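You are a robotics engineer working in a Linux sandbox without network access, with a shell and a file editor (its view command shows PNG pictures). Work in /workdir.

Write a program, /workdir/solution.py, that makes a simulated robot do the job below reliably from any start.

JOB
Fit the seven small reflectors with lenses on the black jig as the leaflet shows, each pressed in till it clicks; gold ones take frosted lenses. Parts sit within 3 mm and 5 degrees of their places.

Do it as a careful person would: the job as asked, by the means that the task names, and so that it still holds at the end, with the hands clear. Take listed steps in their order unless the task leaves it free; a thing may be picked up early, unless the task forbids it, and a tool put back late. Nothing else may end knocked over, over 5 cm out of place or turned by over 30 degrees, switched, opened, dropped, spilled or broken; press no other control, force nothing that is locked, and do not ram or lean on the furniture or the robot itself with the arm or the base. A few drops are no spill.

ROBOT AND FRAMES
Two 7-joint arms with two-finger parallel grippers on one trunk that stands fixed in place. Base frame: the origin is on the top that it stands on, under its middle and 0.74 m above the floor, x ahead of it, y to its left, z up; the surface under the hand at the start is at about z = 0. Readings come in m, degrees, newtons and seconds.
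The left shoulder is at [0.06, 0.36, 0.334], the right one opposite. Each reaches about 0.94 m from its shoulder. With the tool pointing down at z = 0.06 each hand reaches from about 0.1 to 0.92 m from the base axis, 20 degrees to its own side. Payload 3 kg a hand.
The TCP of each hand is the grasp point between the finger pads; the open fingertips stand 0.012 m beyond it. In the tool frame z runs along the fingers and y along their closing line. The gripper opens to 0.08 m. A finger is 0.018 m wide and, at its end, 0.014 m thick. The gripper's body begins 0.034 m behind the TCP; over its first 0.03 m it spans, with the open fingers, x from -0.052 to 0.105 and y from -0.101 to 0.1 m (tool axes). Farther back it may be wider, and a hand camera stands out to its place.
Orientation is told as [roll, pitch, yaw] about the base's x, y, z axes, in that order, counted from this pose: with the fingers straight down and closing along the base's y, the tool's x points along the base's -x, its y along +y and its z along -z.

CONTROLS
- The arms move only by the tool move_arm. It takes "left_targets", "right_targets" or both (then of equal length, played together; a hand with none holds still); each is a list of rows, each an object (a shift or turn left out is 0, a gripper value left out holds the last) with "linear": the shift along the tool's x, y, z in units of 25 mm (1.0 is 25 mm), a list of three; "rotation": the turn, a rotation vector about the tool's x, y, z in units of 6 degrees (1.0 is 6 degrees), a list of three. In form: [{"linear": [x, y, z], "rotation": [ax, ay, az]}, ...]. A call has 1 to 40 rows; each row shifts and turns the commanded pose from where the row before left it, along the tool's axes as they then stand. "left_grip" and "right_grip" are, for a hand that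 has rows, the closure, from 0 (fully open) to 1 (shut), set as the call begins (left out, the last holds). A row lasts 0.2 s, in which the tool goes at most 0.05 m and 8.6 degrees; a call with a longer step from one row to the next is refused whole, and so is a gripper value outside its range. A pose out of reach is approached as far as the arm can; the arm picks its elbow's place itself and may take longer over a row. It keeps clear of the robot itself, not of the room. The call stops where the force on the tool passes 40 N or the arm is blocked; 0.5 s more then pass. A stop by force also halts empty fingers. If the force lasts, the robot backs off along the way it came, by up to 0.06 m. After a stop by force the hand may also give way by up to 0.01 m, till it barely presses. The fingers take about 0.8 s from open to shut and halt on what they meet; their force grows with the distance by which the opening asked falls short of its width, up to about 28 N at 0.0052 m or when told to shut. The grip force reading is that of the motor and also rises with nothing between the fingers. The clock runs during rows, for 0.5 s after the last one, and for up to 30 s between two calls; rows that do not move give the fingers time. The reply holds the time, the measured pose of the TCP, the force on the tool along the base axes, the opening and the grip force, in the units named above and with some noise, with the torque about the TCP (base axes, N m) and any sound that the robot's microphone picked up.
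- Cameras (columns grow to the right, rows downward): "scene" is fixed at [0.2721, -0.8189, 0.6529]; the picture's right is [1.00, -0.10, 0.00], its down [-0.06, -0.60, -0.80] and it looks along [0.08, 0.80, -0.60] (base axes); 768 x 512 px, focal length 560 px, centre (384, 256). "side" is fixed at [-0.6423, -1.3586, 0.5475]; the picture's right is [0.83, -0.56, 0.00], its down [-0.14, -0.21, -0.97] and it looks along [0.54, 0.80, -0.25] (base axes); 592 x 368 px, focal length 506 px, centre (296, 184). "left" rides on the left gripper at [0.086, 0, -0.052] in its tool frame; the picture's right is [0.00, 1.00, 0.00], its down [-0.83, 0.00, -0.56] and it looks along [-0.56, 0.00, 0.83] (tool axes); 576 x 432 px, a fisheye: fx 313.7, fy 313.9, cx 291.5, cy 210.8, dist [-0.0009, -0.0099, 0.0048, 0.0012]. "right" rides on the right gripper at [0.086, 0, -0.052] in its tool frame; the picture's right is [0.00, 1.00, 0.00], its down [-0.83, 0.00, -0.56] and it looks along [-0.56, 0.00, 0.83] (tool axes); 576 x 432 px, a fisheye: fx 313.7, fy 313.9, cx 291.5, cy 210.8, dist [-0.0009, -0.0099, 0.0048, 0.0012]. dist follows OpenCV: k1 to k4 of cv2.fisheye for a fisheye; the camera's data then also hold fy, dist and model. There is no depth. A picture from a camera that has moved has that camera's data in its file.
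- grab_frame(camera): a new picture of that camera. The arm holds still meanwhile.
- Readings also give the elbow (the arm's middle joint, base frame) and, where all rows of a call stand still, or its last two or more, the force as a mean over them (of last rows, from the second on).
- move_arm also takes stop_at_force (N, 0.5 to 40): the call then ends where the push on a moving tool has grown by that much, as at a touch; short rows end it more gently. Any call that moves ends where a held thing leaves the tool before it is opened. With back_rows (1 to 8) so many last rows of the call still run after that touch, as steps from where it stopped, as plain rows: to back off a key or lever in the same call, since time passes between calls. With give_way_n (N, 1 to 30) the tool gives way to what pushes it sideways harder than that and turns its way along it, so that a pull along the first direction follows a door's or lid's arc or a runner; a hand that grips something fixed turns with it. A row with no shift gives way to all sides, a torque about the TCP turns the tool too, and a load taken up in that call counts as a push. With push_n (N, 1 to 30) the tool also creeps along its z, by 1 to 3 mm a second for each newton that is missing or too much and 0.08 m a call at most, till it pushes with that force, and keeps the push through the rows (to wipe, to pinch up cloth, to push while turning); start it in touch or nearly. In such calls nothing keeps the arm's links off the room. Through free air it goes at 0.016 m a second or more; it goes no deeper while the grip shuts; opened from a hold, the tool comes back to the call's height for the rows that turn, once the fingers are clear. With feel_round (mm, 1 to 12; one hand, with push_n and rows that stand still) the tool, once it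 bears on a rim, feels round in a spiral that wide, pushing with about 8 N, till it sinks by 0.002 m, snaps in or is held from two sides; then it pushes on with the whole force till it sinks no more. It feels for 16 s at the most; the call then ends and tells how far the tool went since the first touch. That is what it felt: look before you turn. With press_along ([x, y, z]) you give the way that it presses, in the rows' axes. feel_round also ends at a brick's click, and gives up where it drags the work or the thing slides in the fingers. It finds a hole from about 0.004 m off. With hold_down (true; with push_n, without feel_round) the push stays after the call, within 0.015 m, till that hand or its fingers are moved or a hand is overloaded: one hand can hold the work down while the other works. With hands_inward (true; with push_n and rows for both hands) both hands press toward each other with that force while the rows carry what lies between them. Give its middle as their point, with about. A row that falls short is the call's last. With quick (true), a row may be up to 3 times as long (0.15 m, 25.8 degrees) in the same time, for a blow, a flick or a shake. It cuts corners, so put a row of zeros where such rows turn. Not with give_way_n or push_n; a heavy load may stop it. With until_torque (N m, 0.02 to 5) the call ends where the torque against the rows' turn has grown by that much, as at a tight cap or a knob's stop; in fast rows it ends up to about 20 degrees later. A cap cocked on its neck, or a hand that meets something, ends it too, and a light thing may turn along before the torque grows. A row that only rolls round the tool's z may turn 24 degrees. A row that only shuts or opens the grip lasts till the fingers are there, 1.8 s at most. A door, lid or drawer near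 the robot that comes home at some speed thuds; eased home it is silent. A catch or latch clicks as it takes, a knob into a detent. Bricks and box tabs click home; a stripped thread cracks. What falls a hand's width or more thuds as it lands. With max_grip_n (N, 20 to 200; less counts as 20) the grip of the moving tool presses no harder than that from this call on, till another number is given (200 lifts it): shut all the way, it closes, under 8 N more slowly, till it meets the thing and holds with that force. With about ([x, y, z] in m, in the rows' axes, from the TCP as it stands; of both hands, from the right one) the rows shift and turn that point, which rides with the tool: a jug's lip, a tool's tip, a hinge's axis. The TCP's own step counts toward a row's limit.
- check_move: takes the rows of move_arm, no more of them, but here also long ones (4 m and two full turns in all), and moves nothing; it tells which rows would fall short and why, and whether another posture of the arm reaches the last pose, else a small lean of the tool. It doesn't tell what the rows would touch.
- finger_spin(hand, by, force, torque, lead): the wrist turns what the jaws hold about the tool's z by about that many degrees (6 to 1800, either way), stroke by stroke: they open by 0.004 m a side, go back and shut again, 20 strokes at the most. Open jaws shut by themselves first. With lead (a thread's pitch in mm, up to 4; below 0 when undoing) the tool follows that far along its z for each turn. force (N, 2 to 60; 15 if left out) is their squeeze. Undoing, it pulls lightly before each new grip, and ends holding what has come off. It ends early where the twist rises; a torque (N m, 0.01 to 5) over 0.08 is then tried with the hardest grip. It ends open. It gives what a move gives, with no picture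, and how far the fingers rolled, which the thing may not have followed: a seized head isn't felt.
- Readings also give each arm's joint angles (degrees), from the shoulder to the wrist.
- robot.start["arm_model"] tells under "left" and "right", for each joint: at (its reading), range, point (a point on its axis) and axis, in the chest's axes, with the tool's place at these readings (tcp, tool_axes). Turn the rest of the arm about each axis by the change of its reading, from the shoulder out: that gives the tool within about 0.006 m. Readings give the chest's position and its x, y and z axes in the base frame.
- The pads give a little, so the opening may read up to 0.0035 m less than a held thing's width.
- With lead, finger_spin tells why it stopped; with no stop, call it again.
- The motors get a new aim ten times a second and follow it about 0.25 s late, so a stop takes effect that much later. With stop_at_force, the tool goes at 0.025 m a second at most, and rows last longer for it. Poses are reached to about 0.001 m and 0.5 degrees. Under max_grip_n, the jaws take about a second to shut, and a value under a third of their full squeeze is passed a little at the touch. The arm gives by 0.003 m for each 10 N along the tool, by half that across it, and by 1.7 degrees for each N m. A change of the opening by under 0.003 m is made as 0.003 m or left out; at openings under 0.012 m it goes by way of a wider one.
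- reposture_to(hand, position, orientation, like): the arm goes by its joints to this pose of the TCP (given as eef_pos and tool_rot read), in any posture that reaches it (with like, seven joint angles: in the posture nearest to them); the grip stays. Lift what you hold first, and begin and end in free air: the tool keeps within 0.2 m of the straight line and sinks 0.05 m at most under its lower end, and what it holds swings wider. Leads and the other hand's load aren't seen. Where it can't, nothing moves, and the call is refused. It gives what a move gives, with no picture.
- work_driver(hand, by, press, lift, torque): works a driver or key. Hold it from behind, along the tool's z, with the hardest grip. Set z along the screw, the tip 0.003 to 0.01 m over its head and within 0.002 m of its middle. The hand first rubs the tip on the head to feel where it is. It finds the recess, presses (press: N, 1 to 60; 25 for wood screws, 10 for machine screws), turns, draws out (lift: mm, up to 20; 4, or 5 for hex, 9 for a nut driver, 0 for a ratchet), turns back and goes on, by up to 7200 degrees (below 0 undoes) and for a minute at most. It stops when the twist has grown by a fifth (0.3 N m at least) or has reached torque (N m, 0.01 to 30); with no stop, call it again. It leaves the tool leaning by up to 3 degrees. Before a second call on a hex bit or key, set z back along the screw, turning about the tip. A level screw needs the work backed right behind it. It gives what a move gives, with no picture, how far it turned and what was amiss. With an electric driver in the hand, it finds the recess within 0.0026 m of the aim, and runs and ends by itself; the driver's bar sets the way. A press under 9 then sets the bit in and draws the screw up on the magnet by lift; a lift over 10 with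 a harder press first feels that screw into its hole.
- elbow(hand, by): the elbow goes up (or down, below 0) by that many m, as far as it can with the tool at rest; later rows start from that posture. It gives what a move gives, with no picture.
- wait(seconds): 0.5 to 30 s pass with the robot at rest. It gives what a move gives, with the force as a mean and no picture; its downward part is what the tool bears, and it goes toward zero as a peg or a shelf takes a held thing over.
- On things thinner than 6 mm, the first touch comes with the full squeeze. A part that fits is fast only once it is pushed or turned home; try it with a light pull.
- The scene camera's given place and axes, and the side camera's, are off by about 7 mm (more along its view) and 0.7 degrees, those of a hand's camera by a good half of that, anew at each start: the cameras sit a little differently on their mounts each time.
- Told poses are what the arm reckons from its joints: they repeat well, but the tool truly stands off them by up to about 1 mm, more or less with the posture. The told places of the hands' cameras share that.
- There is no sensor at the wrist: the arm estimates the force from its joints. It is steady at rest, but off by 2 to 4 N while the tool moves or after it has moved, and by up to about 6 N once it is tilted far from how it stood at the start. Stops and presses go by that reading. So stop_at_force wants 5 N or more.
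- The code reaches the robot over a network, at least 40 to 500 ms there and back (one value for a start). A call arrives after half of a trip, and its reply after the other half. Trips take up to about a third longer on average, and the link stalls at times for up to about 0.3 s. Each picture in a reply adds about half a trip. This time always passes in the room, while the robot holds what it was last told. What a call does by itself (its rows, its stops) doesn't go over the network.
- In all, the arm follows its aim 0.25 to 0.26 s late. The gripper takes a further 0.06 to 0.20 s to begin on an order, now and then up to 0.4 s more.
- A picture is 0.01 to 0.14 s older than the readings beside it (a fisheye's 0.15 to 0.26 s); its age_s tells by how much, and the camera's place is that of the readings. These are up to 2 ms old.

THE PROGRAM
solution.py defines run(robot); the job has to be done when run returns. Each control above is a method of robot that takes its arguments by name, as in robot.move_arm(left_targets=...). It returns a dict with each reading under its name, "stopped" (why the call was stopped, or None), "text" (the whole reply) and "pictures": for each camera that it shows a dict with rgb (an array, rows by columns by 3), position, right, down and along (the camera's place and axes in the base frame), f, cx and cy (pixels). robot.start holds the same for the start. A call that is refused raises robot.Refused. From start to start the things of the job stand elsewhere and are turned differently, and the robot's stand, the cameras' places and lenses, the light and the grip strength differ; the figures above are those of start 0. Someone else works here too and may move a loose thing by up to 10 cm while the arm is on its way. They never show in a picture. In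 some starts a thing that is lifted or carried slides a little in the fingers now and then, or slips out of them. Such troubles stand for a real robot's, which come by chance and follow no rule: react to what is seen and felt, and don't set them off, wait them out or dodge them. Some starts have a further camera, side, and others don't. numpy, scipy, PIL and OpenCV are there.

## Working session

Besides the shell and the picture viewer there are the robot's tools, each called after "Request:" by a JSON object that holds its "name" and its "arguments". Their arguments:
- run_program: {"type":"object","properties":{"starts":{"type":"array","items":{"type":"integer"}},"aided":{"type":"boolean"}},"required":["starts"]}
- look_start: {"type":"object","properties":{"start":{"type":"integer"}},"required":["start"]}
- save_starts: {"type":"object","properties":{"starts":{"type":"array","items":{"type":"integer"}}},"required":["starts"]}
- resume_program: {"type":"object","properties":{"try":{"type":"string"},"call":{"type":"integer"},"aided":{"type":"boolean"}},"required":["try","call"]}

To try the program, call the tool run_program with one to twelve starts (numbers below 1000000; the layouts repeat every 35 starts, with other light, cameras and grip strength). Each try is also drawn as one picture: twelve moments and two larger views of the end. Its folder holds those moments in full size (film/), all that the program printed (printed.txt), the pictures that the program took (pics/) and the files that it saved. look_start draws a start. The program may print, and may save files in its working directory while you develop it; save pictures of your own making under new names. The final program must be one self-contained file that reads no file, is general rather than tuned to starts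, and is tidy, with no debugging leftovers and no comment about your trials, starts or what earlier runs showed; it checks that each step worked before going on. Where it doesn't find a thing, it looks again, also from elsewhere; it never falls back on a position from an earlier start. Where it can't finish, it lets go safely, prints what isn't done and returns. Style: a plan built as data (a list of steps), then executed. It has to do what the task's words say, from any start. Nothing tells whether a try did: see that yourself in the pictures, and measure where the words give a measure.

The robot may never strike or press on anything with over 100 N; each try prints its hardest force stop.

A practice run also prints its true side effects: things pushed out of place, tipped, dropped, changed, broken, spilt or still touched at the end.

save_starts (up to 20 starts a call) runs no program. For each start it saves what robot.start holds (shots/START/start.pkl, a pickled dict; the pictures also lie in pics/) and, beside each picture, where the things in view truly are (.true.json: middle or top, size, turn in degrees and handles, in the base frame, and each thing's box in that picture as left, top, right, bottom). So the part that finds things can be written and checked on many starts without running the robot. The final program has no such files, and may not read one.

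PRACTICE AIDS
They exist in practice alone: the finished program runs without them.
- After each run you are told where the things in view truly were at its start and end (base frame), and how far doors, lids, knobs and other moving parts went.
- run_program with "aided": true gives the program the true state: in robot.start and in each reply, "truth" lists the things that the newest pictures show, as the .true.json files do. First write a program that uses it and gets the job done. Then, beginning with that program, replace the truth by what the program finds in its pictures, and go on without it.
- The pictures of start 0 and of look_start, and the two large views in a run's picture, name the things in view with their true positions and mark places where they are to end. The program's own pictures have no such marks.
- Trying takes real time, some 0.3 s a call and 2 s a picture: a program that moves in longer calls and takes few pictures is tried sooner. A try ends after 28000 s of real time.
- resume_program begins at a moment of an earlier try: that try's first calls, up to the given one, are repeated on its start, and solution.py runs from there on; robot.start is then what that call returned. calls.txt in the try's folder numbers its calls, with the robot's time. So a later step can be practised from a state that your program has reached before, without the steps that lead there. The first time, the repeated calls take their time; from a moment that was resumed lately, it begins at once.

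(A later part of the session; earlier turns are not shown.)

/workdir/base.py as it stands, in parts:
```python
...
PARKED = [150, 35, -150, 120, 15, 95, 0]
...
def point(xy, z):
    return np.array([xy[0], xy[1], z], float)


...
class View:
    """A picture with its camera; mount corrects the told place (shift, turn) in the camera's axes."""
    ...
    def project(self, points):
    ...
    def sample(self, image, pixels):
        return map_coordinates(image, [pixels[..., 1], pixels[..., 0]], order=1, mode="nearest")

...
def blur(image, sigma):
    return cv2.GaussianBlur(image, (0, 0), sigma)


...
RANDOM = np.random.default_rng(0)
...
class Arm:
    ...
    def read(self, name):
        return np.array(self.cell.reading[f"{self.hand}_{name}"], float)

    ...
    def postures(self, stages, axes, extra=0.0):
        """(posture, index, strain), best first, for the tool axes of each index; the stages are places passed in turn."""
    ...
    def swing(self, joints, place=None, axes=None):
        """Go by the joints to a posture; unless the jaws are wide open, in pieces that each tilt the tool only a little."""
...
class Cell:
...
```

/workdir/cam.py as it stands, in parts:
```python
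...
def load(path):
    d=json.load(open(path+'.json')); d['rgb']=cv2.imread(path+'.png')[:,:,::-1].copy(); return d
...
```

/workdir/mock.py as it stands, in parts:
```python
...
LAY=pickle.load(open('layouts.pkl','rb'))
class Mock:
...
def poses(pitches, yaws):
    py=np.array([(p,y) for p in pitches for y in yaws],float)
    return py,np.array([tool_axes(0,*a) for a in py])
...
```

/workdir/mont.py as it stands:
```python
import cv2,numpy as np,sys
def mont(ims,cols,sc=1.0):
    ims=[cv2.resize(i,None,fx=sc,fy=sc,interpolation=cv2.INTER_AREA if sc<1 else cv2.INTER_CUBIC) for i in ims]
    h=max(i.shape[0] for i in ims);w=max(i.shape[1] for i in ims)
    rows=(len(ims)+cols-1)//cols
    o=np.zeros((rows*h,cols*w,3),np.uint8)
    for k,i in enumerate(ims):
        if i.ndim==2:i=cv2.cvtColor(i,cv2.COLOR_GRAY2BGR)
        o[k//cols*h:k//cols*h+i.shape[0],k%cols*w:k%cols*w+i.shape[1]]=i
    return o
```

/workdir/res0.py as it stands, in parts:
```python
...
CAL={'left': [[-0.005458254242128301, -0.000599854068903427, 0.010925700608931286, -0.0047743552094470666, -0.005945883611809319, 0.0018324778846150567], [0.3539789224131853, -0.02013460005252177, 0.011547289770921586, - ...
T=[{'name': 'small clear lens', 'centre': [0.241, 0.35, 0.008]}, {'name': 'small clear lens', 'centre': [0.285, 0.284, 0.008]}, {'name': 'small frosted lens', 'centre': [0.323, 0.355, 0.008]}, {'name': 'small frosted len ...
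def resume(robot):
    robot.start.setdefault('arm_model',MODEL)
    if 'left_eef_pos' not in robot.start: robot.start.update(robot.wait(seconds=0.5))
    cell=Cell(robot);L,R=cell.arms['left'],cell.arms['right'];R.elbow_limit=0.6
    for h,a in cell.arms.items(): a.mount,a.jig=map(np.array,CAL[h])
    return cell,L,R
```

View /workdir/v/a.png

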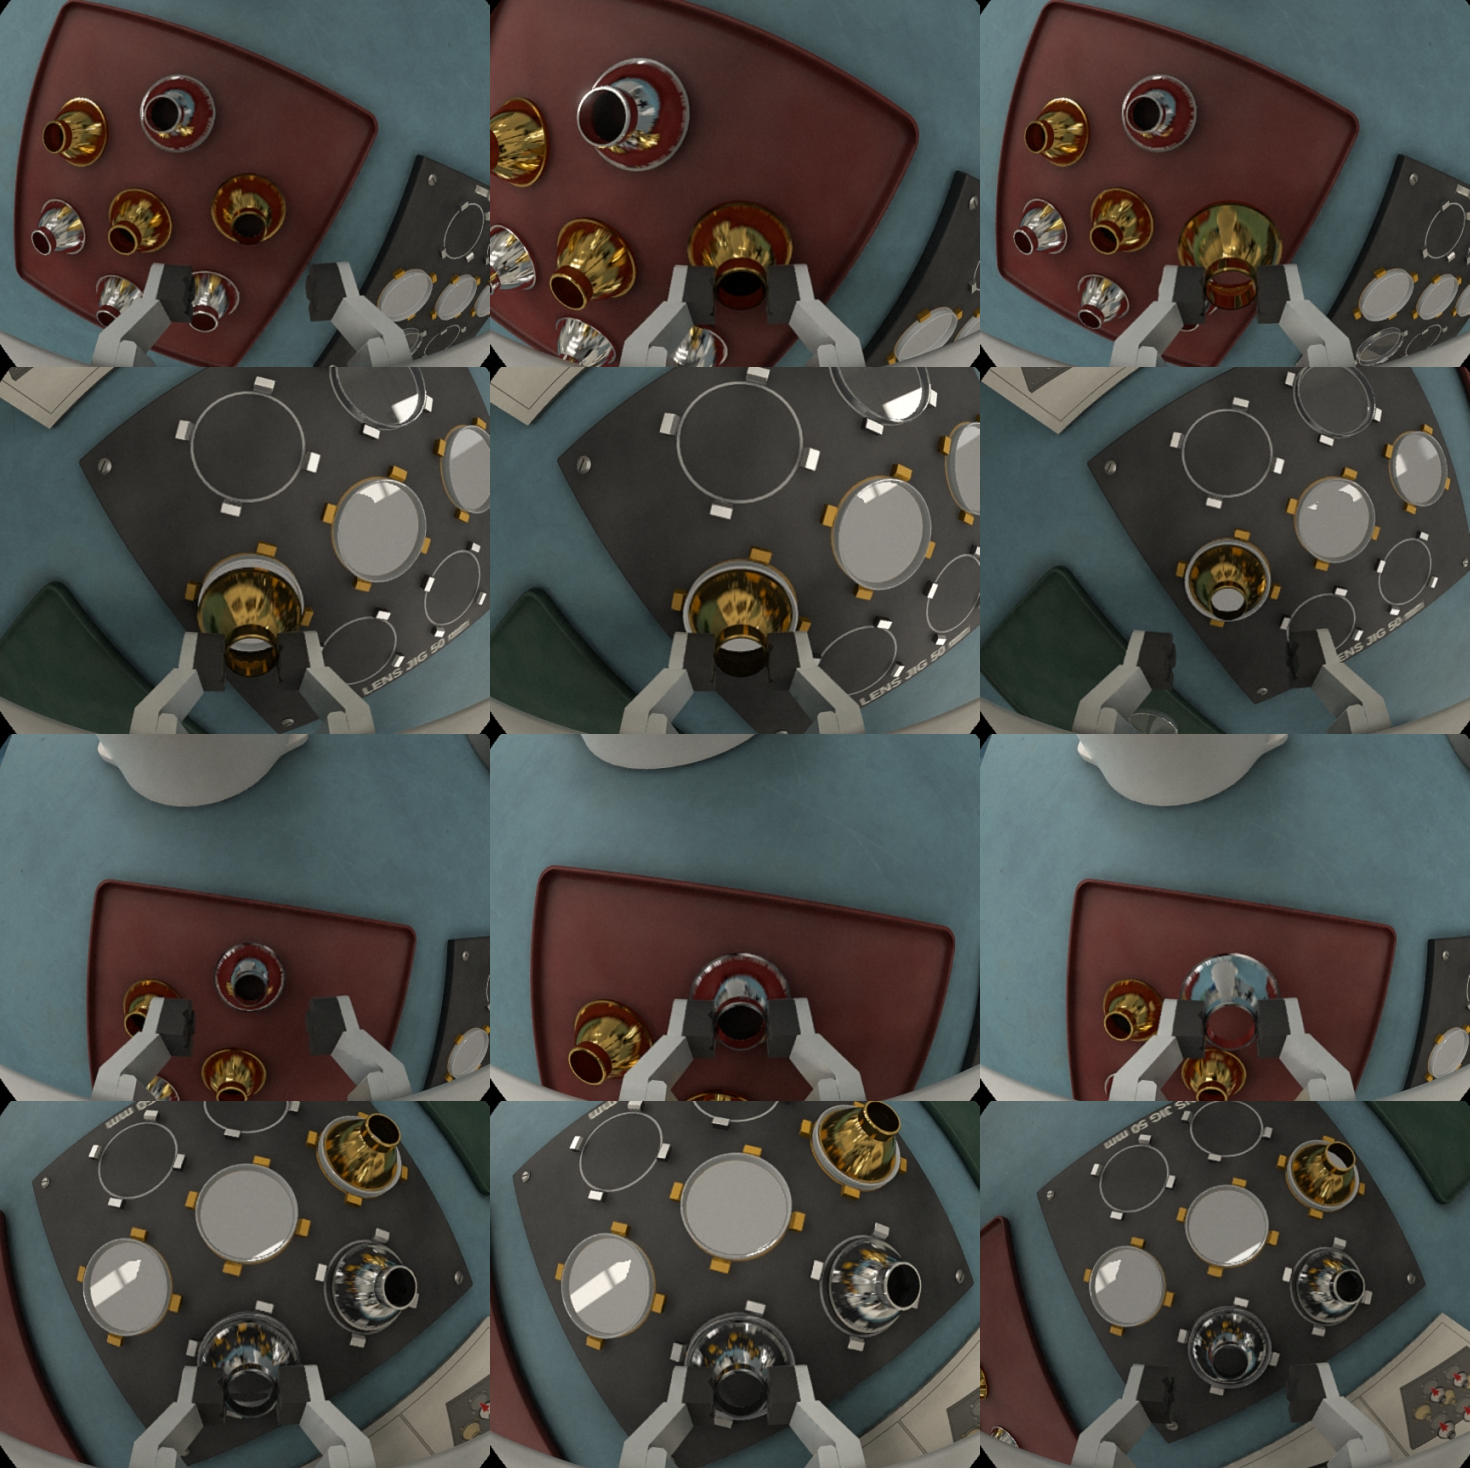

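View /workdir/v/b.png

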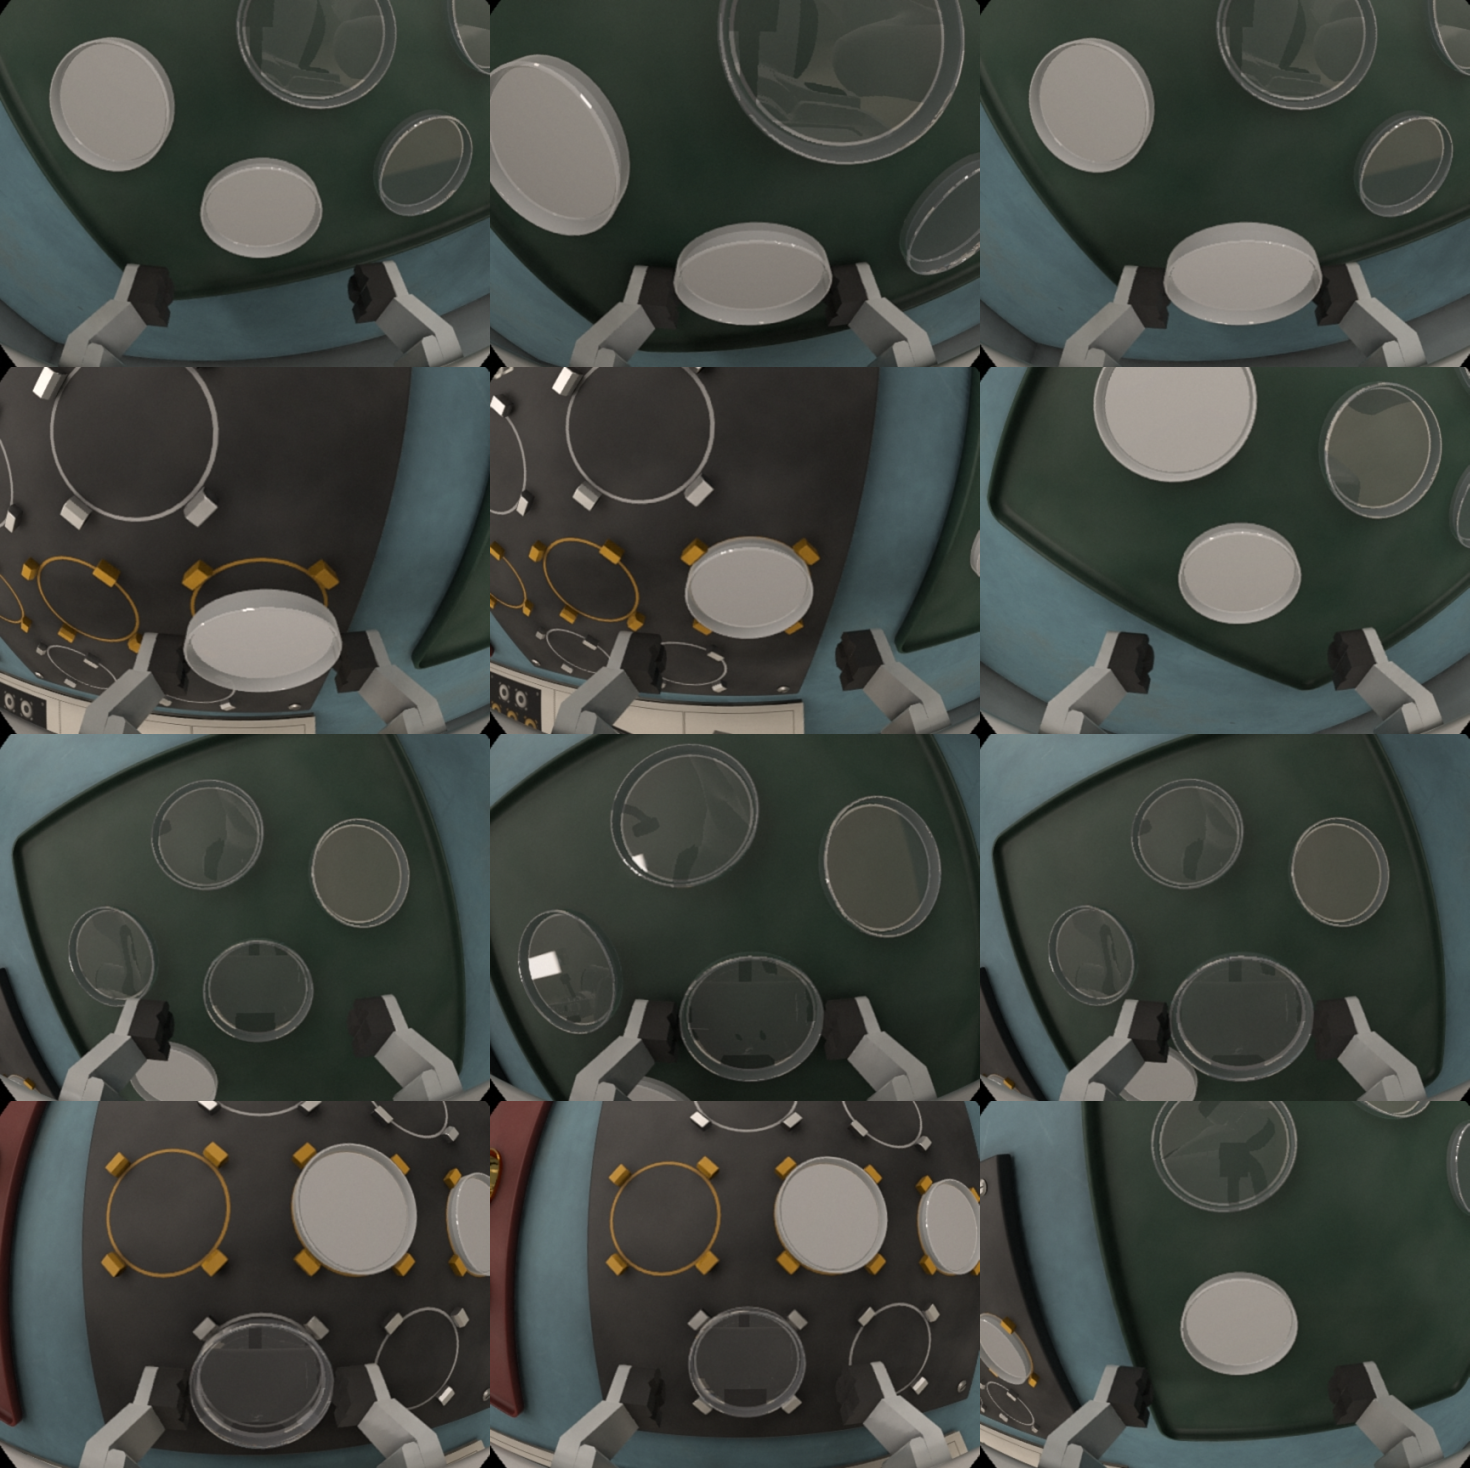

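```bash
cd /workdir && cat > t7.py <<'E'
import base
from mock import *
base.SEEDS=RANDOM.uniform([-60,5,-120,90,-160,-30,-90],[160,70,100,170,160,100,30],(3000,7))
rows=[]
for n in range(35):
    for t in LAY[n]['things']:
        if 'small' in t['name']:
            c=np.array(t['centre']);s=-1 if 'refl' in t['name'] else 1
            rows.append((np.hypot(c[0]-0.06,c[1]-0.36*s),n,t['name'],c))
rows.sort(key=lambda r:r[0])
for d,n,name,c in rows[:24]:
    r=Mock(n);cell=Cell(r)
    for a in cell.arms.values(): a.jig=LAY[n]['jig'];a.swing(PARKED)
    cell.arms['right'].elbow_limit=0.6;cell.arms['left'].elbow_limit=max(0.38,LAY[n]['jig'][1]+0.4)
    zh,zg=(0.10,0.044) if 'refl' in name else (0.055,0.0175)
    out=f'{n} {name[6:]} {c[:2]} d={d:.3f}'
    for h,a in cell.arms.items():
        out+=f'\n     {h}:'
        for p in (10,20,30,35,40,45,50):
            py,ax=poses([p],np.arange(-180,180,15))
            g=point(c,zg);hov=g-ax[:,:,2]*((zh-zg)/np.cos(np.radians(p)))
            o=a.postures([hov,g],ax)
            out+=f' {p}:'+(f'{o[0][2]:.1f}@{py[o[0][1],1]:.0f}' if o else '-')
    print(out,flush=True)
E
OMP_NUM_THREADS=1 python3 t7.py
```

```text
23 silver reflector [ 0.195 -0.341] d=0.136
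     left: 10:- 20:- 30:- 35:- 40:- 45:- 50:1.8@30
     right: 10:- 20:- 30:- 35:- 40:- 45:3.7@-15 50:2.0@0
22 clear lens [0.211 0.322] d=0.156
     left: 10:- 20:- 30:5.5@30 35:3.3@30 40:2.2@15 45:0.9@15 50:0.3@0
     right: 10:- 20:- 30:3.0@-60 35:2.2@-60 40:1.9@-45 45:0.9@-45 50:0.5@-45
26 silver reflector [ 0.205 -0.299] d=0.157
     left: 10:- 20:- 30:2.1@75 35:1.7@60 40:0.9@60 45:0.4@45 50:0.1@30
     right: 10:- 20:- 30:8.0@60 35:4.8@60 40:2.2@15 45:0.6@0 50:0.1@15
25 silver reflector [ 0.214 -0.322] d=0.159
     left: 10:- 20:3.6@60 30:2.2@60 35:1.8@45 40:0.9@45 45:0.3@45 50:0.1@30
     right: 10:- 20:7.3@60 30:- 35:4.8@15 40:2.0@0 45:0.5@0 50:0.0@0
14 clear lens [0.21  0.303] d=0.160
     left: 10:- 20:- 30:4.9@15 35:2.8@15 40:1.3@15 45:0.5@15 50:0.1@0
     right: 10:- 20:- 30:2.4@30 35:1.7@-60 40:1.0@-60 45:0.6@-45 50:0.1@-45
15 clear lens [0.212 0.412] d=0.161
     left: 10:- 20:- 30:4.1@60 35:2.2@60 40:1.0@60 45:0.4@45 50:0.0@45
     right: 10:- 20:4.6@-30 30:2.3@-30 35:2.2@-30 40:2.0@-15 45:1.8@-30 50:1.7@-30
27 silver reflector [ 0.218 -0.327] d=0.161
     left: 10:- 20:2.9@60 30:2.2@60 35:1.4@45 40:0.6@45 45:0.3@30 50:0.1@30
     right: 10:- 20:6.3@60 30:- 35:4.2@15 40:1.6@0 45:0.4@0 50:0.0@0
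3 silver reflector [ 0.209 -0.297] d=0.162
     left: 10:- 20:2.8@75 30:1.4@75 35:1.2@-15 40:0.5@60 45:0.2@45 50:0.0@30
     right: 10:- 20:- 30:6.9@60 35:3.9@60 40:1.5@15 45:0.3@0 50:0.0@15
22 silver reflector [ 0.208 -0.292] d=0.163
     left: 10:- 20:2.2@75 30:1.1@75 35:1.0@-15 40:0.5@60 45:0.2@45 50:0.0@30
     right: 10:- 20:- 30:6.7@60 35:3.7@60 40:1.4@15 45:0.3@0 50:0.0@15
0 clear lens [0.204 0.28 ] d=0.165
     left: 10:6.3@15 20:4.3@-75 30:3.5@15 35:1.9@15 40:1.0@0 45:0.2@0 50:0.0@-30
     right: 10:5.6@15 20:2.5@-75 30:0.9@-75 35:0.7@-75 40:0.6@-75 45:0.2@-60 50:0.0@-45
2 silver reflector [ 0.229 -0.354] d=0.169
     left: 10:- 20:4.3@60 30:1.6@45 35:0.6@45 40:0.4@30 45:0.2@30 50:0.2@30
     right: 10:5.4@45 20:7.0@60 30:5.8@45 35:2.6@0 40:0.7@0 45:0.1@-15 50:0.0@-30
34 clear lens [0.206 0.447] d=0.170
     left: 10:4.9@-15 20:4.3@-15 30:2.1@75 35:0.8@75 40:0.3@60 45:0.0@60 50:0.0@0
     right: 10:- 20:- 30:3.9@-30 35:3.2@-30 40:2.8@-30 45:2.4@-30 50:2.2@-30
20 silver reflector [ 0.229 -0.327] d=0.172
     left: 10:3.2@60 20:1.7@60 30:1.1@45 35:0.5@45 40:0.2@45 45:0.1@30 50:0.1@30
     right: 10:4.6@60 20:6.6@60 30:4.9@45 35:2.2@15 40:0.5@0 45:0.1@0 50:0.0@-15
32 clear lens [0.218 0.289] d=0.173
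     left: 10:5.4@15 20:3.1@-75 30:2.3@15 35:1.1@15 40:0.3@15 45:0.0@0 50:0.0@-45
     right: 10:4.0@-75 20:1.4@-75 30:0.5@-75 35:0.3@-75 40:0.2@-60 45:0.1@-15 50:0.1@-45
27 clear lens [0.219 0.289] d=0.174
     left: 10:5.3@15 20:3.1@-75 30:2.2@15 35:1.0@15 40:0.3@15 45:0.0@0 50:0.0@-45
     right: 10:3.9@-75 20:1.3@-75 30:0.5@-75 35:0.2@-75 40:0.2@-60 45:0.1@-15 50:0.1@-45
23 clear lens [0.199 0.254] d=0.175
     left: 10:4.9@-90 20:3.7@-90 30:2.2@0 35:1.0@0 40:0.3@0 45:0.0@-30 50:0.0@-75
     right: 10:4.2@15 20:1.5@-90 30:0.5@-75 35:0.2@-75 40:0.0@-75 45:0.0@-75 50:0.0@-15
15 clear lens [0.234 0.334] d=0.176
     left: 10:5.5@-45 20:3.8@-60 30:1.9@30 35:0.8@30 40:0.2@15 45:0.0@15 50:0.0@-30
     right: 10:4.5@30 20:2.3@30 30:1.0@-45 35:0.6@-45 40:0.3@-45 45:0.2@-45 50:0.2@-45
26 gold reflector [ 0.236 -0.37 ] d=0.176
     left: 10:- 20:4.3@30 30:0.9@30 35:0.5@30 40:0.4@30 45:0.3@30 50:0.2@45
     right: 10:3.5@45 20:6.1@60 30:4.2@15 35:1.6@0 40:0.3@0 45:0.0@-15 50:0.0@-30
29 silver reflector [ 0.232 -0.314] d=0.178
     left: 10:1.8@60 20:0.9@-30 30:0.7@45 35:0.3@45 40:0.1@30 45:0.1@30 50:0.1@45
     right: 10:3.0@60 20:7.9@-45 30:3.8@30 35:1.3@15 40:0.3@15 45:0.0@0 50:0.0@30
3 clear lens [0.235 0.322] d=0.179
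     left: 10:4.3@30 20:4.8@-75 30:1.6@30 35:0.6@15 40:0.1@15 45:0.0@15 50:0.0@-30
     right: 10:2.5@30 20:1.2@30 30:0.6@-60 35:0.5@-45 40:0.3@-45 45:0.2@-45 50:0.1@-60
23 gold reflector [ 0.233 -0.409] d=0.180
     left: 10:- 20:3.0@15 30:1.1@30 35:0.7@30 40:0.6@30 45:0.5@30 50:0.5@30
     right: 10:4.7@-60 20:8.6@-75 30:3.7@15 35:1.3@-15 40:0.2@-15 45:0.0@-30 50:0.0@-15
0 clear lens [0.241 0.35 ] d=0.181
     left: 10:2.4@-45 20:3.8@-60 30:1.3@30 35:0.5@30 40:0.0@15 45:0.0@30 50:0.0@45
     right: 10:2.1@45 20:1.4@-45 30:0.7@-45 35:0.5@-45 40:0.4@-45 45:0.2@-45 50:0.2@-45
33 clear lens [0.212 0.459] d=0.181
     left: 10:3.0@-15 20:3.5@-15 30:1.0@75 35:0.2@60 40:0.0@60 45:0.0@15 50:0.0@0
     right: 10:- 20:- 30:- 35:- 40:- 45:- 50:-
24 clear lens [0.235 0.312] d=0.181
     left: 10:1.9@-60 20:3.6@-75 30:1.5@15 35:0.5@15 40:0.1@0 45:0.0@-15 50:0.0@-45
     right: 10:1.4@30 20:0.7@30 30:0.6@-60 35:0.4@-45 40:0.2@-15 45:0.1@-45 50:0.1@-60
```

```bash
cd /workdir && ls runs/018_start0/pics | head -8; cat runs/018_start0/pics/138_right.json; echo; head -c 900 runs/018_start0/pics/138_right.true.json; cat cam.py | head -30; for d in runs/004* runs/005* runs/016*; do echo $d; ls $d/pics | grep png | tr '\n' ' '; echo; done
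python3 - <<'E'
from mont import *
p='runs/018_start0/pics/'
a=cv2.imread(p+'141_right.png')[50:220,90:260];b=cv2.imread(p+'141_right.png')[235:405,20:190];c=cv2.imread(p+'210_right.png')[220:390,210:380]
d=cv2.imread(p+'058_left.png')[30:200,45:215];e=cv2.imread(p+'092_left.png')[225:395,220:390];f=cv2.imread(p+'092_left.png')[80:250,340:510]
g=cv2.imread(p+'216_right.png')[130:300,360:530];h=cv2.imread(p+'216_right.png')[160:330,10:180];i=cv2.imread(p+'107_left.png')[225:395,220:390]
cv2.imwrite('v/a.png',mont([np.clip(x*1.5,0,255).astype(np.uint8) for x in (a,b,c,d,e,f,g,h,i)],3,3))
E
```

```text
058_left.json
058_left.png
062_left.json
062_left.png
064_left.json
064_left.png
068_left.json
068_left.png
{"position": [0.2477, -0.2738, 0.1781], "right": [-0.2617, 0.9652, 0.0035], "down": [0.9361, 0.253, 0.2445], "along": [0.2351, 0.0673, -0.9697], "f": 313.7, "cx": 291.5, "cy": 210.8, "fy": 313.9, "dist": [-0.0009, -0.0099, 0.0048, 0.0012], "model": "fisheye", "age_s": 0.231}
import numpy as np, cv2, json
from scipy.spatial.transform import Rotation as Rot
def load(path):
    d=json.load(open(path+'.json')); d['rgb']=cv2.imread(path+'.png')[:,:,::-1].copy(); return d
def axes(d):
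    M=np.array([d['right'],d['down'],d['along']],float).T
    u,_,vt=np.linalg.svd(M); return u@vt
def project(d,P,corr=None):
    R=axes(d); t=np.array(d['position'],float)
    if corr is not None:
        t=t+R@corr[:3]; R=R@Rot.from_rotvec(corr[3:6]).as_matrix()
    q=(P-t)@R
    if d.get('model')=='fisheye':
        r=np.hypot(q[...,0],q[...,1])+1e-12; th=np.arctan2(r,q[...,2]); k=d['dist']; t2=th*th
        s=th*(1+t2*(k[0]+t2*(k[1]+t2*(k[2]+t2*k[3]))))/r
        return np.stack([d['f']*s*q[...,0]+d['cx'],d['fy']*s*q[...,1]+d['cy']],-1)
    return np.stack([d['f']*q[...,0]/q[...,2]+d['cx'],d['f']*q[...,1]/q[...,2]+d['cy']],-1)
def rect(d,c,half,z,res,corr=None):
    g=np.arange(-half,half+1e-9,res)
    X,Y=np.meshgrid(c[0]-g,c[1]-g,indexing='ij')
    uv=project(d,np.stack([X,Y,np.full_like(X,z)],-1),corr).astype(np.float32)
    return cv2.remap(d['rgb'],uv[...,0],uv[...,1],cv2.INTER_CUBIC)
runs/004_start0
000_left.png 000_right.png 000_scene.png 000_side.png 004_right.png 007_right.png 009_right.png 011_right.png 014_right.png 016_right.png 018_right.png 022_right.png 024_right.png 027_left.png 029_left.png 030_scene.png 
runs/005_start0
000_left.png 000_right.png 000_scene.png 000_side.png 007_left.png 010_left.png 012_left.png 015_left.png 017_left.png 033_right.png 035_right.png 038_right.png 040_right.png 043_right.png 
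runs/005_start23
000_left.png 000_right.png 000_scene.png 000_side.png 007_left.png 010_left.png 012_left.png 015_left.png 017_left.png 034_right.png 036_right.png 039_right.png 042_right.png 044_right.png 
runs/005_start4
000_left.png 000_right.png 000_scene.png 000_side.png 007_left.png 009_left.png 012_left.png 014_left.png 017_left.png 032_right.png 035_right.png 037_right.png 040_right.png 042_right.png 
runs/016_start23
000_left.png 000_right.png 000_scene.png 000_side.png head: cannot open 'runs/018_start0/pics/138_right.true.json' for reading: No such file or directory
```

View /workdir/v/a.png

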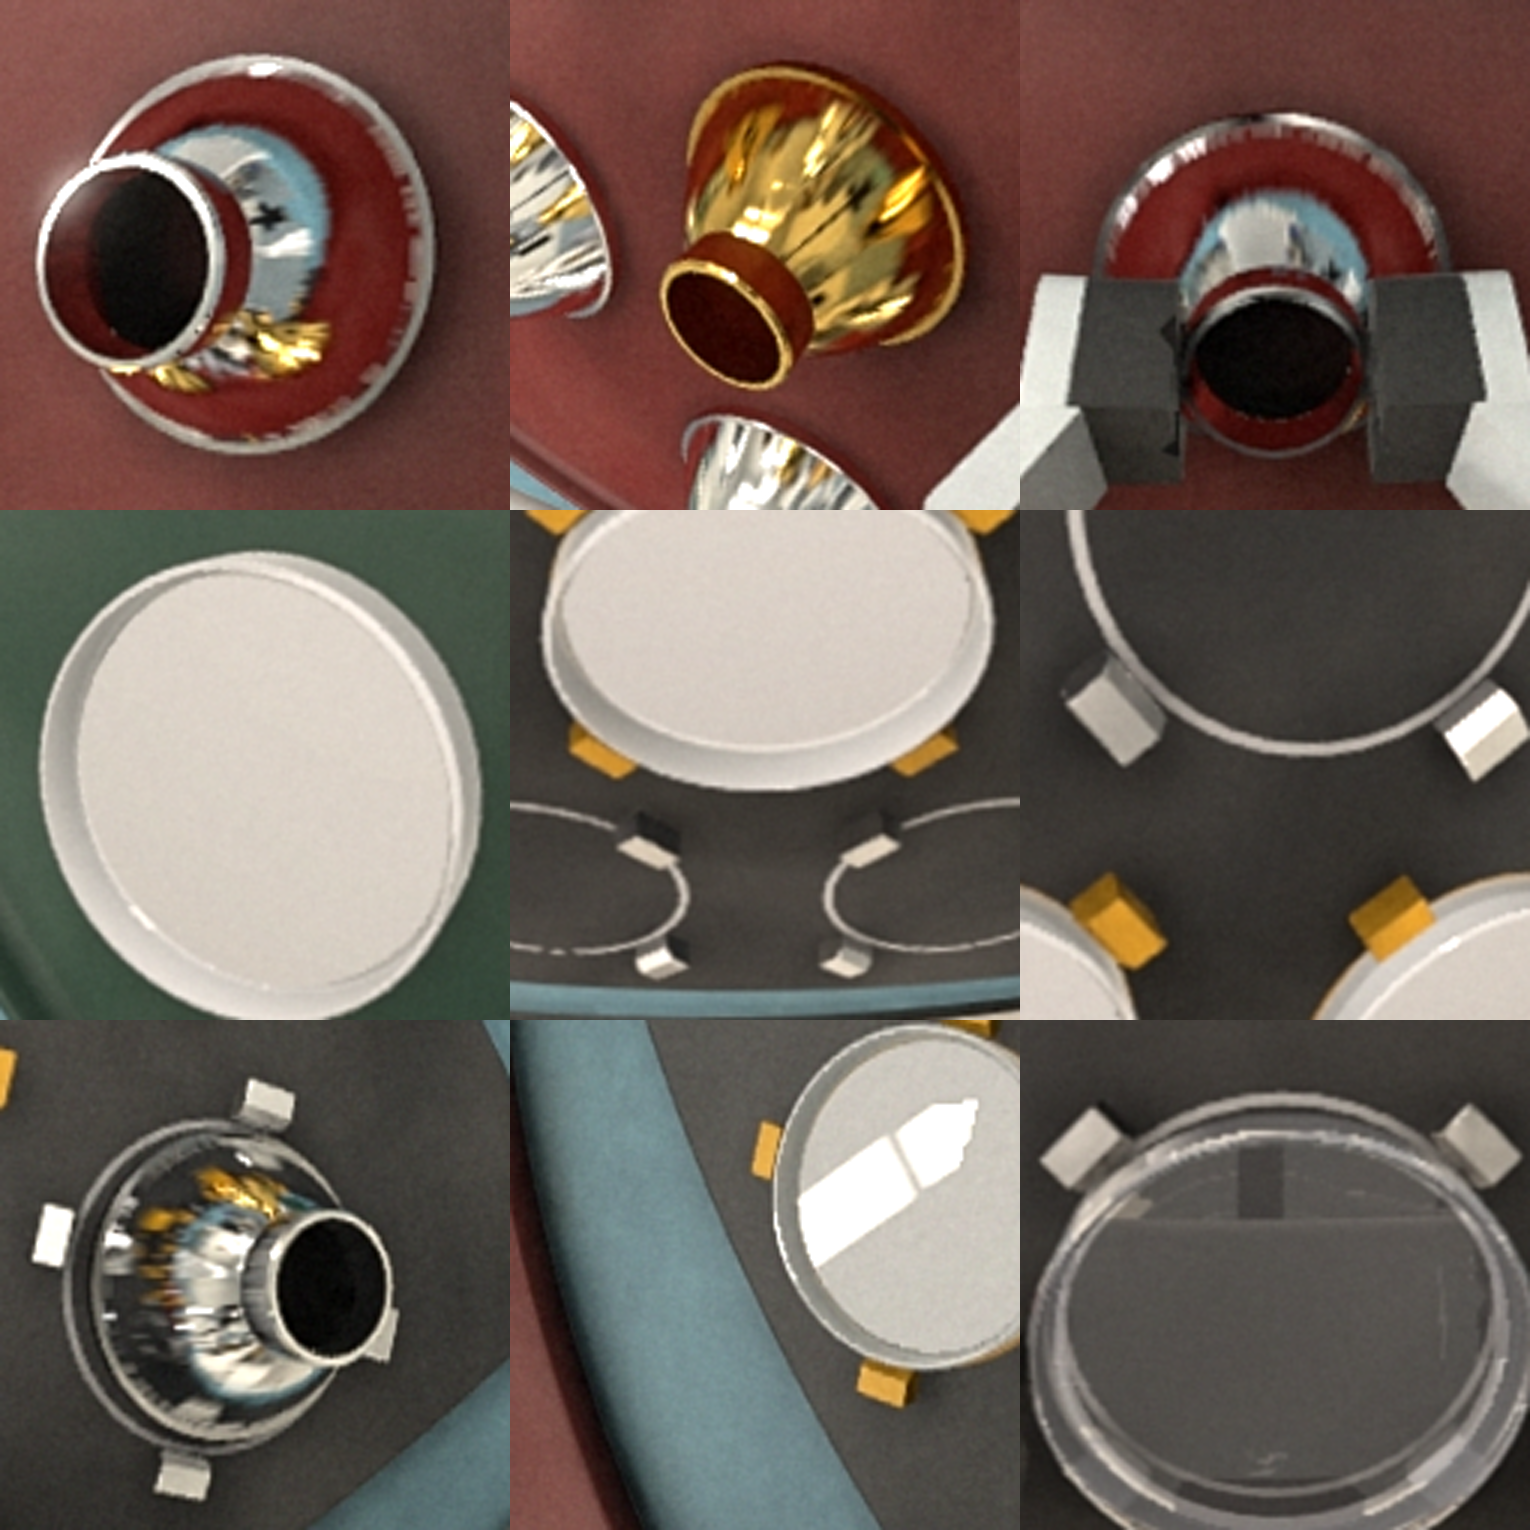

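```bash
cd /workdir && cat > t8.py <<'E'
from base import *
import cam,glob,pickle
exec(open('res0.py').read().split('def resume')[0])
np.set_printoptions(linewidth=200,suppress=True,precision=3)
from mont import mont
def field(view,sig=0.8,eps=0.02):
    im=blur(np.log(view.rgb+20),sig)
    gy,gx=np.gradient(im,axis=(0,1))
    c,s,m=(gx*gx-gy*gy).mean(2),(2*gx*gy).mean(2),(gx*gx+gy*gy).mean(2)
    return c/(m+eps**2),s/(m+eps**2),np.sqrt(m)
A=np.radians(np.arange(0,360,6));U=np.c_[np.cos(A),np.sin(A),0*A]
def score(view,F,c,r,z):
    px=view.project(np.array([c[0],c[1],0])+U*r[...,None,None]+np.array([0,0,1])*z[...,None,None])
    t=np.roll(px,1,-2)-np.roll(px,-1,-2);n2=(t**2).sum(-1)
    C,S=(t[...,1]**2-t[...,0]**2)/n2,-2*t[...,0]*t[...,1]/n2
    return ((view.sample(F[0],px)*C+view.sample(F[1],px)*S)).mean(-1)
R_,Z_=np.meshgrid(np.arange(0.006,0.030,0.0001),np.arange(0.044,-0.002,-0.0002))
out=[]
for key,hand,files in (('frosted','left',[58,73,112]),('clear','left',[58,73,92,97,112]),('gold','right',[138,141,171,206]),('silver','right',[138,141,171,206])):
    acc=0;n=0
    for f in files:
        try: v=View(cam.load(f'runs/018_start0/pics/{f:03d}_{hand}'),np.array(CAL[hand][0]))
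        except: continue
        F=field(v)
        for t in T:
            if key in t['name']:
                p=v.project(np.array(t['centre']))
                if 60<p[0]<520 and 60<p[1]<290:
                    s=score(v,F,t['centre'],R_,Z_)
                    if s.max()>0.45: acc=acc+s;n+=1
    acc/=n;i=np.unravel_index(acc.argmax(),acc.shape);print(key,n,acc.max(),R_[i],Z_[i])
    im=cv2.applyColorMap(np.clip(acc/0.8*255,0,255).astype(np.uint8),cv2.COLORMAP_JET)
    im=cv2.resize(im,None,fx=3,fy=3)
    for r in range(10,30,5): cv2.line(im,((r-6)*30,0),((r-6)*30,700),(255,255,255));cv2.putText(im,str(r),((r-6)*30,12),0,.5,(255,255,255))
    for z in range(0,44,4): cv2.line(im,(0,(44-z)*15),(720,(44-z)*15),(255,255,255));cv2.putText(im,str(z),(0,(44-z)*15),0,.5,(255,255,255))
    out.append(im)
cv2.imwrite('v/a.png',mont(out,2))
E
python3 t8.py
```

```text
frosted 2 0.8172241805135345 0.027300000000000053 0.010800000000000198
clear 4 0.8120578374304867 0.026600000000000054 0.01220000000000019
gold 4 0.9148785880830589 0.009200000000000009 0.03720000000000004
silver 5 0.9467002183695545 0.008900000000000009 0.03740000000000004
```

View /workdir/v/a.png

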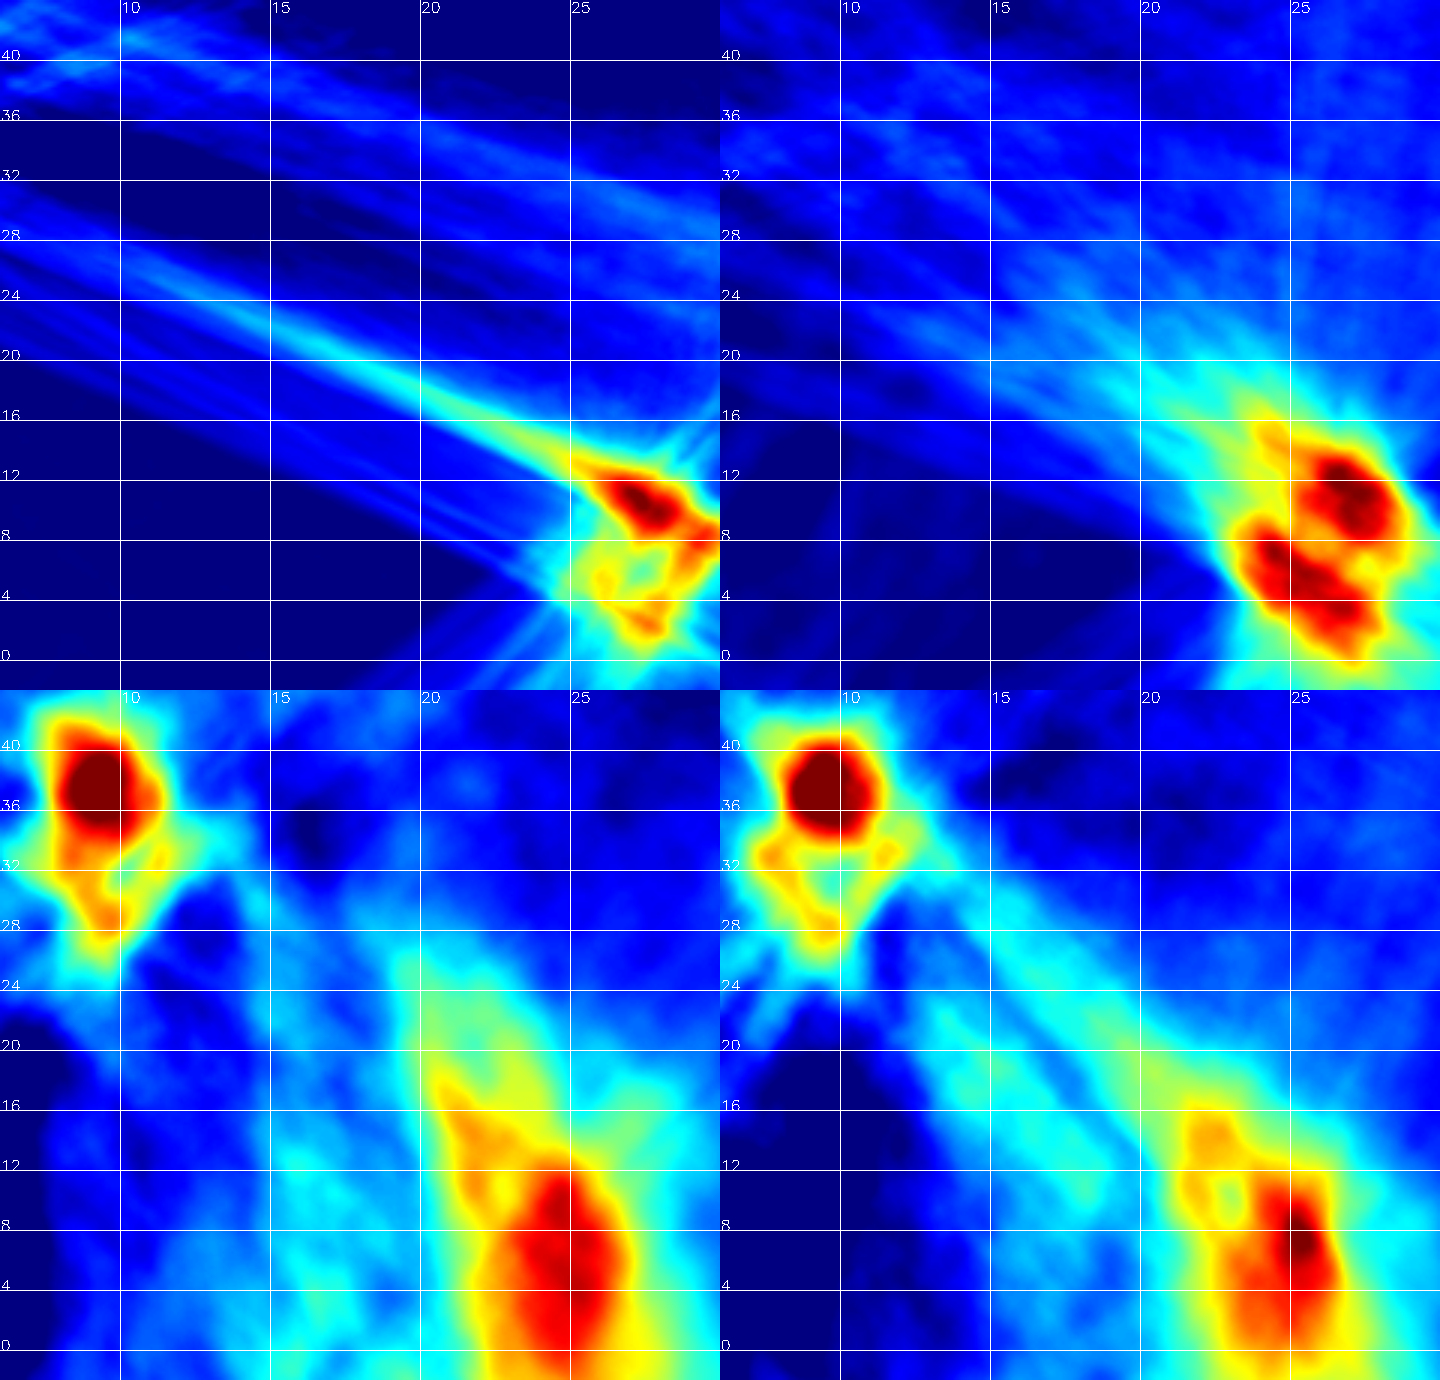

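```bash
cd /workdir && ls shots/0 shots/0/pics; head -c 1200 shots/0/pics/000_scene.true.json; echo; cat runs/005_start0/printed.txt | grep -i truth | head -c 600; python3 - <<'E'
import pickle
s=pickle.load(open('shots/0/start.pkl','rb'));print([k for k in s]); 
L=pickle.load(open('layouts.pkl','rb'));print(sorted({t['name'] for l in L.values() for t in l['things']}) if isinstance(L,dict) else '')
E
```

```text
shots/0:
pics
start.pkl

shots/0/pics:
000_left.json
000_left.png
000_left.true.json
000_right.json
000_right.png
000_right.true.json
000_scene.json
000_scene.png
000_scene.true.json
000_side.json
000_side.png
000_side.true.json
{"time_s": 0.0, "things": [{"name": "small clear lens", "centre": [0.241, 0.35, 0.008], "size": [0.055, 0.055, 0.008], "yaw": -86.0, "tilt": 0, "foot_top_z": [0.004, 0.012], "box": [311, 169, 334, 183]}, {"name": "small clear lens", "centre": [0.285, 0.284, 0.008], "size": [0.055, 0.055, 0.008], "yaw": -86.0, "tilt": 0, "foot_top_z": [0.004, 0.012], "box": [330, 181, 354, 196]}, {"name": "small frosted lens", "centre": [0.323, 0.355, 0.008], "size": [0.055, 0.055, 0.008], "yaw": -86.0, "tilt": 0, "foot_top_z": [0.004, 0.012], "box": [346, 166, 368, 180]}, {"name": "small frosted lens", "centre": [0.368, 0.289, 0.008], "size": [0.055, 0.055, 0.008], "yaw": -86.0, "tilt": 0, "foot_top_z": [0.004, 0.012], "box": [366, 179, 390, 194]}, {"name": "small frosted lens", "centre": [0.331, 0.219, 0.008], "size": [0.055, 0.055, 0.008], "yaw": -86.0, "tilt": 0, "foot_top_z": [0.004, 0.012], "box": [352, 195, 377, 211]}, {"name": "small clear lens", "centre": [0.204, 0.28, 0.008], "size": [0.055, 0.055, 0.008], "yaw": -86.0, "tilt": 0, "foot_top_z": [0.004, 0.012], "box": [294, 184, 318, 199]}, {"name": "small clear lens", "centre": [0.249, 0.212, 0.008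], "size": [0.055, 0.055, 0.008], "yaw": -
{'stopped': None, 'text': "left hand would fall short: row 2, 3 (row 2: the arm would meet the robot's body; short by 0.169 m and 0.0 degrees; no clear posture reaches the last pose from here)", 'left hand would fall short': "row 2, 3 (row 2: the arm would meet the robot's body; short by 0.169 m and 0.0 degrees; no clear posture reaches the last pose from here)", 'truth': [{'name': 'small clear lens', 'centre': [0.241, 0.35, 0.008], 'size': [0.055, 0.055, 0.008], 'yaw': -86.0, 'tilt': 0, 'foot_top_z': [0.004, 0.012]}, {'name': 'small clear lens', 'centre': [0.285, 0.284, 0.008], 'size': [0.055['stopped', 'text', 'clock', 'left_eef_pos', 'left_tool_rot', 'left_contact_force', 'left_wrist_torque', 'left_opening', 'left_grip_force', 'left_joint angles', 'left_elbow', 'right_eef_pos', 'right_tool_rot', 'right_contact_force', 'right_wrist_torque', 'right_opening', 'right_grip_force', 'right_joint angles', 'right_elbow', 'chest position', 'chest axes', 'pictures', 'arm_model']
['dark green tray', 'lens fitting leaflet', 'maroon tray', 'small clear lens', 'small frosted lens', 'small gold reflector', 'small silver reflector']
```

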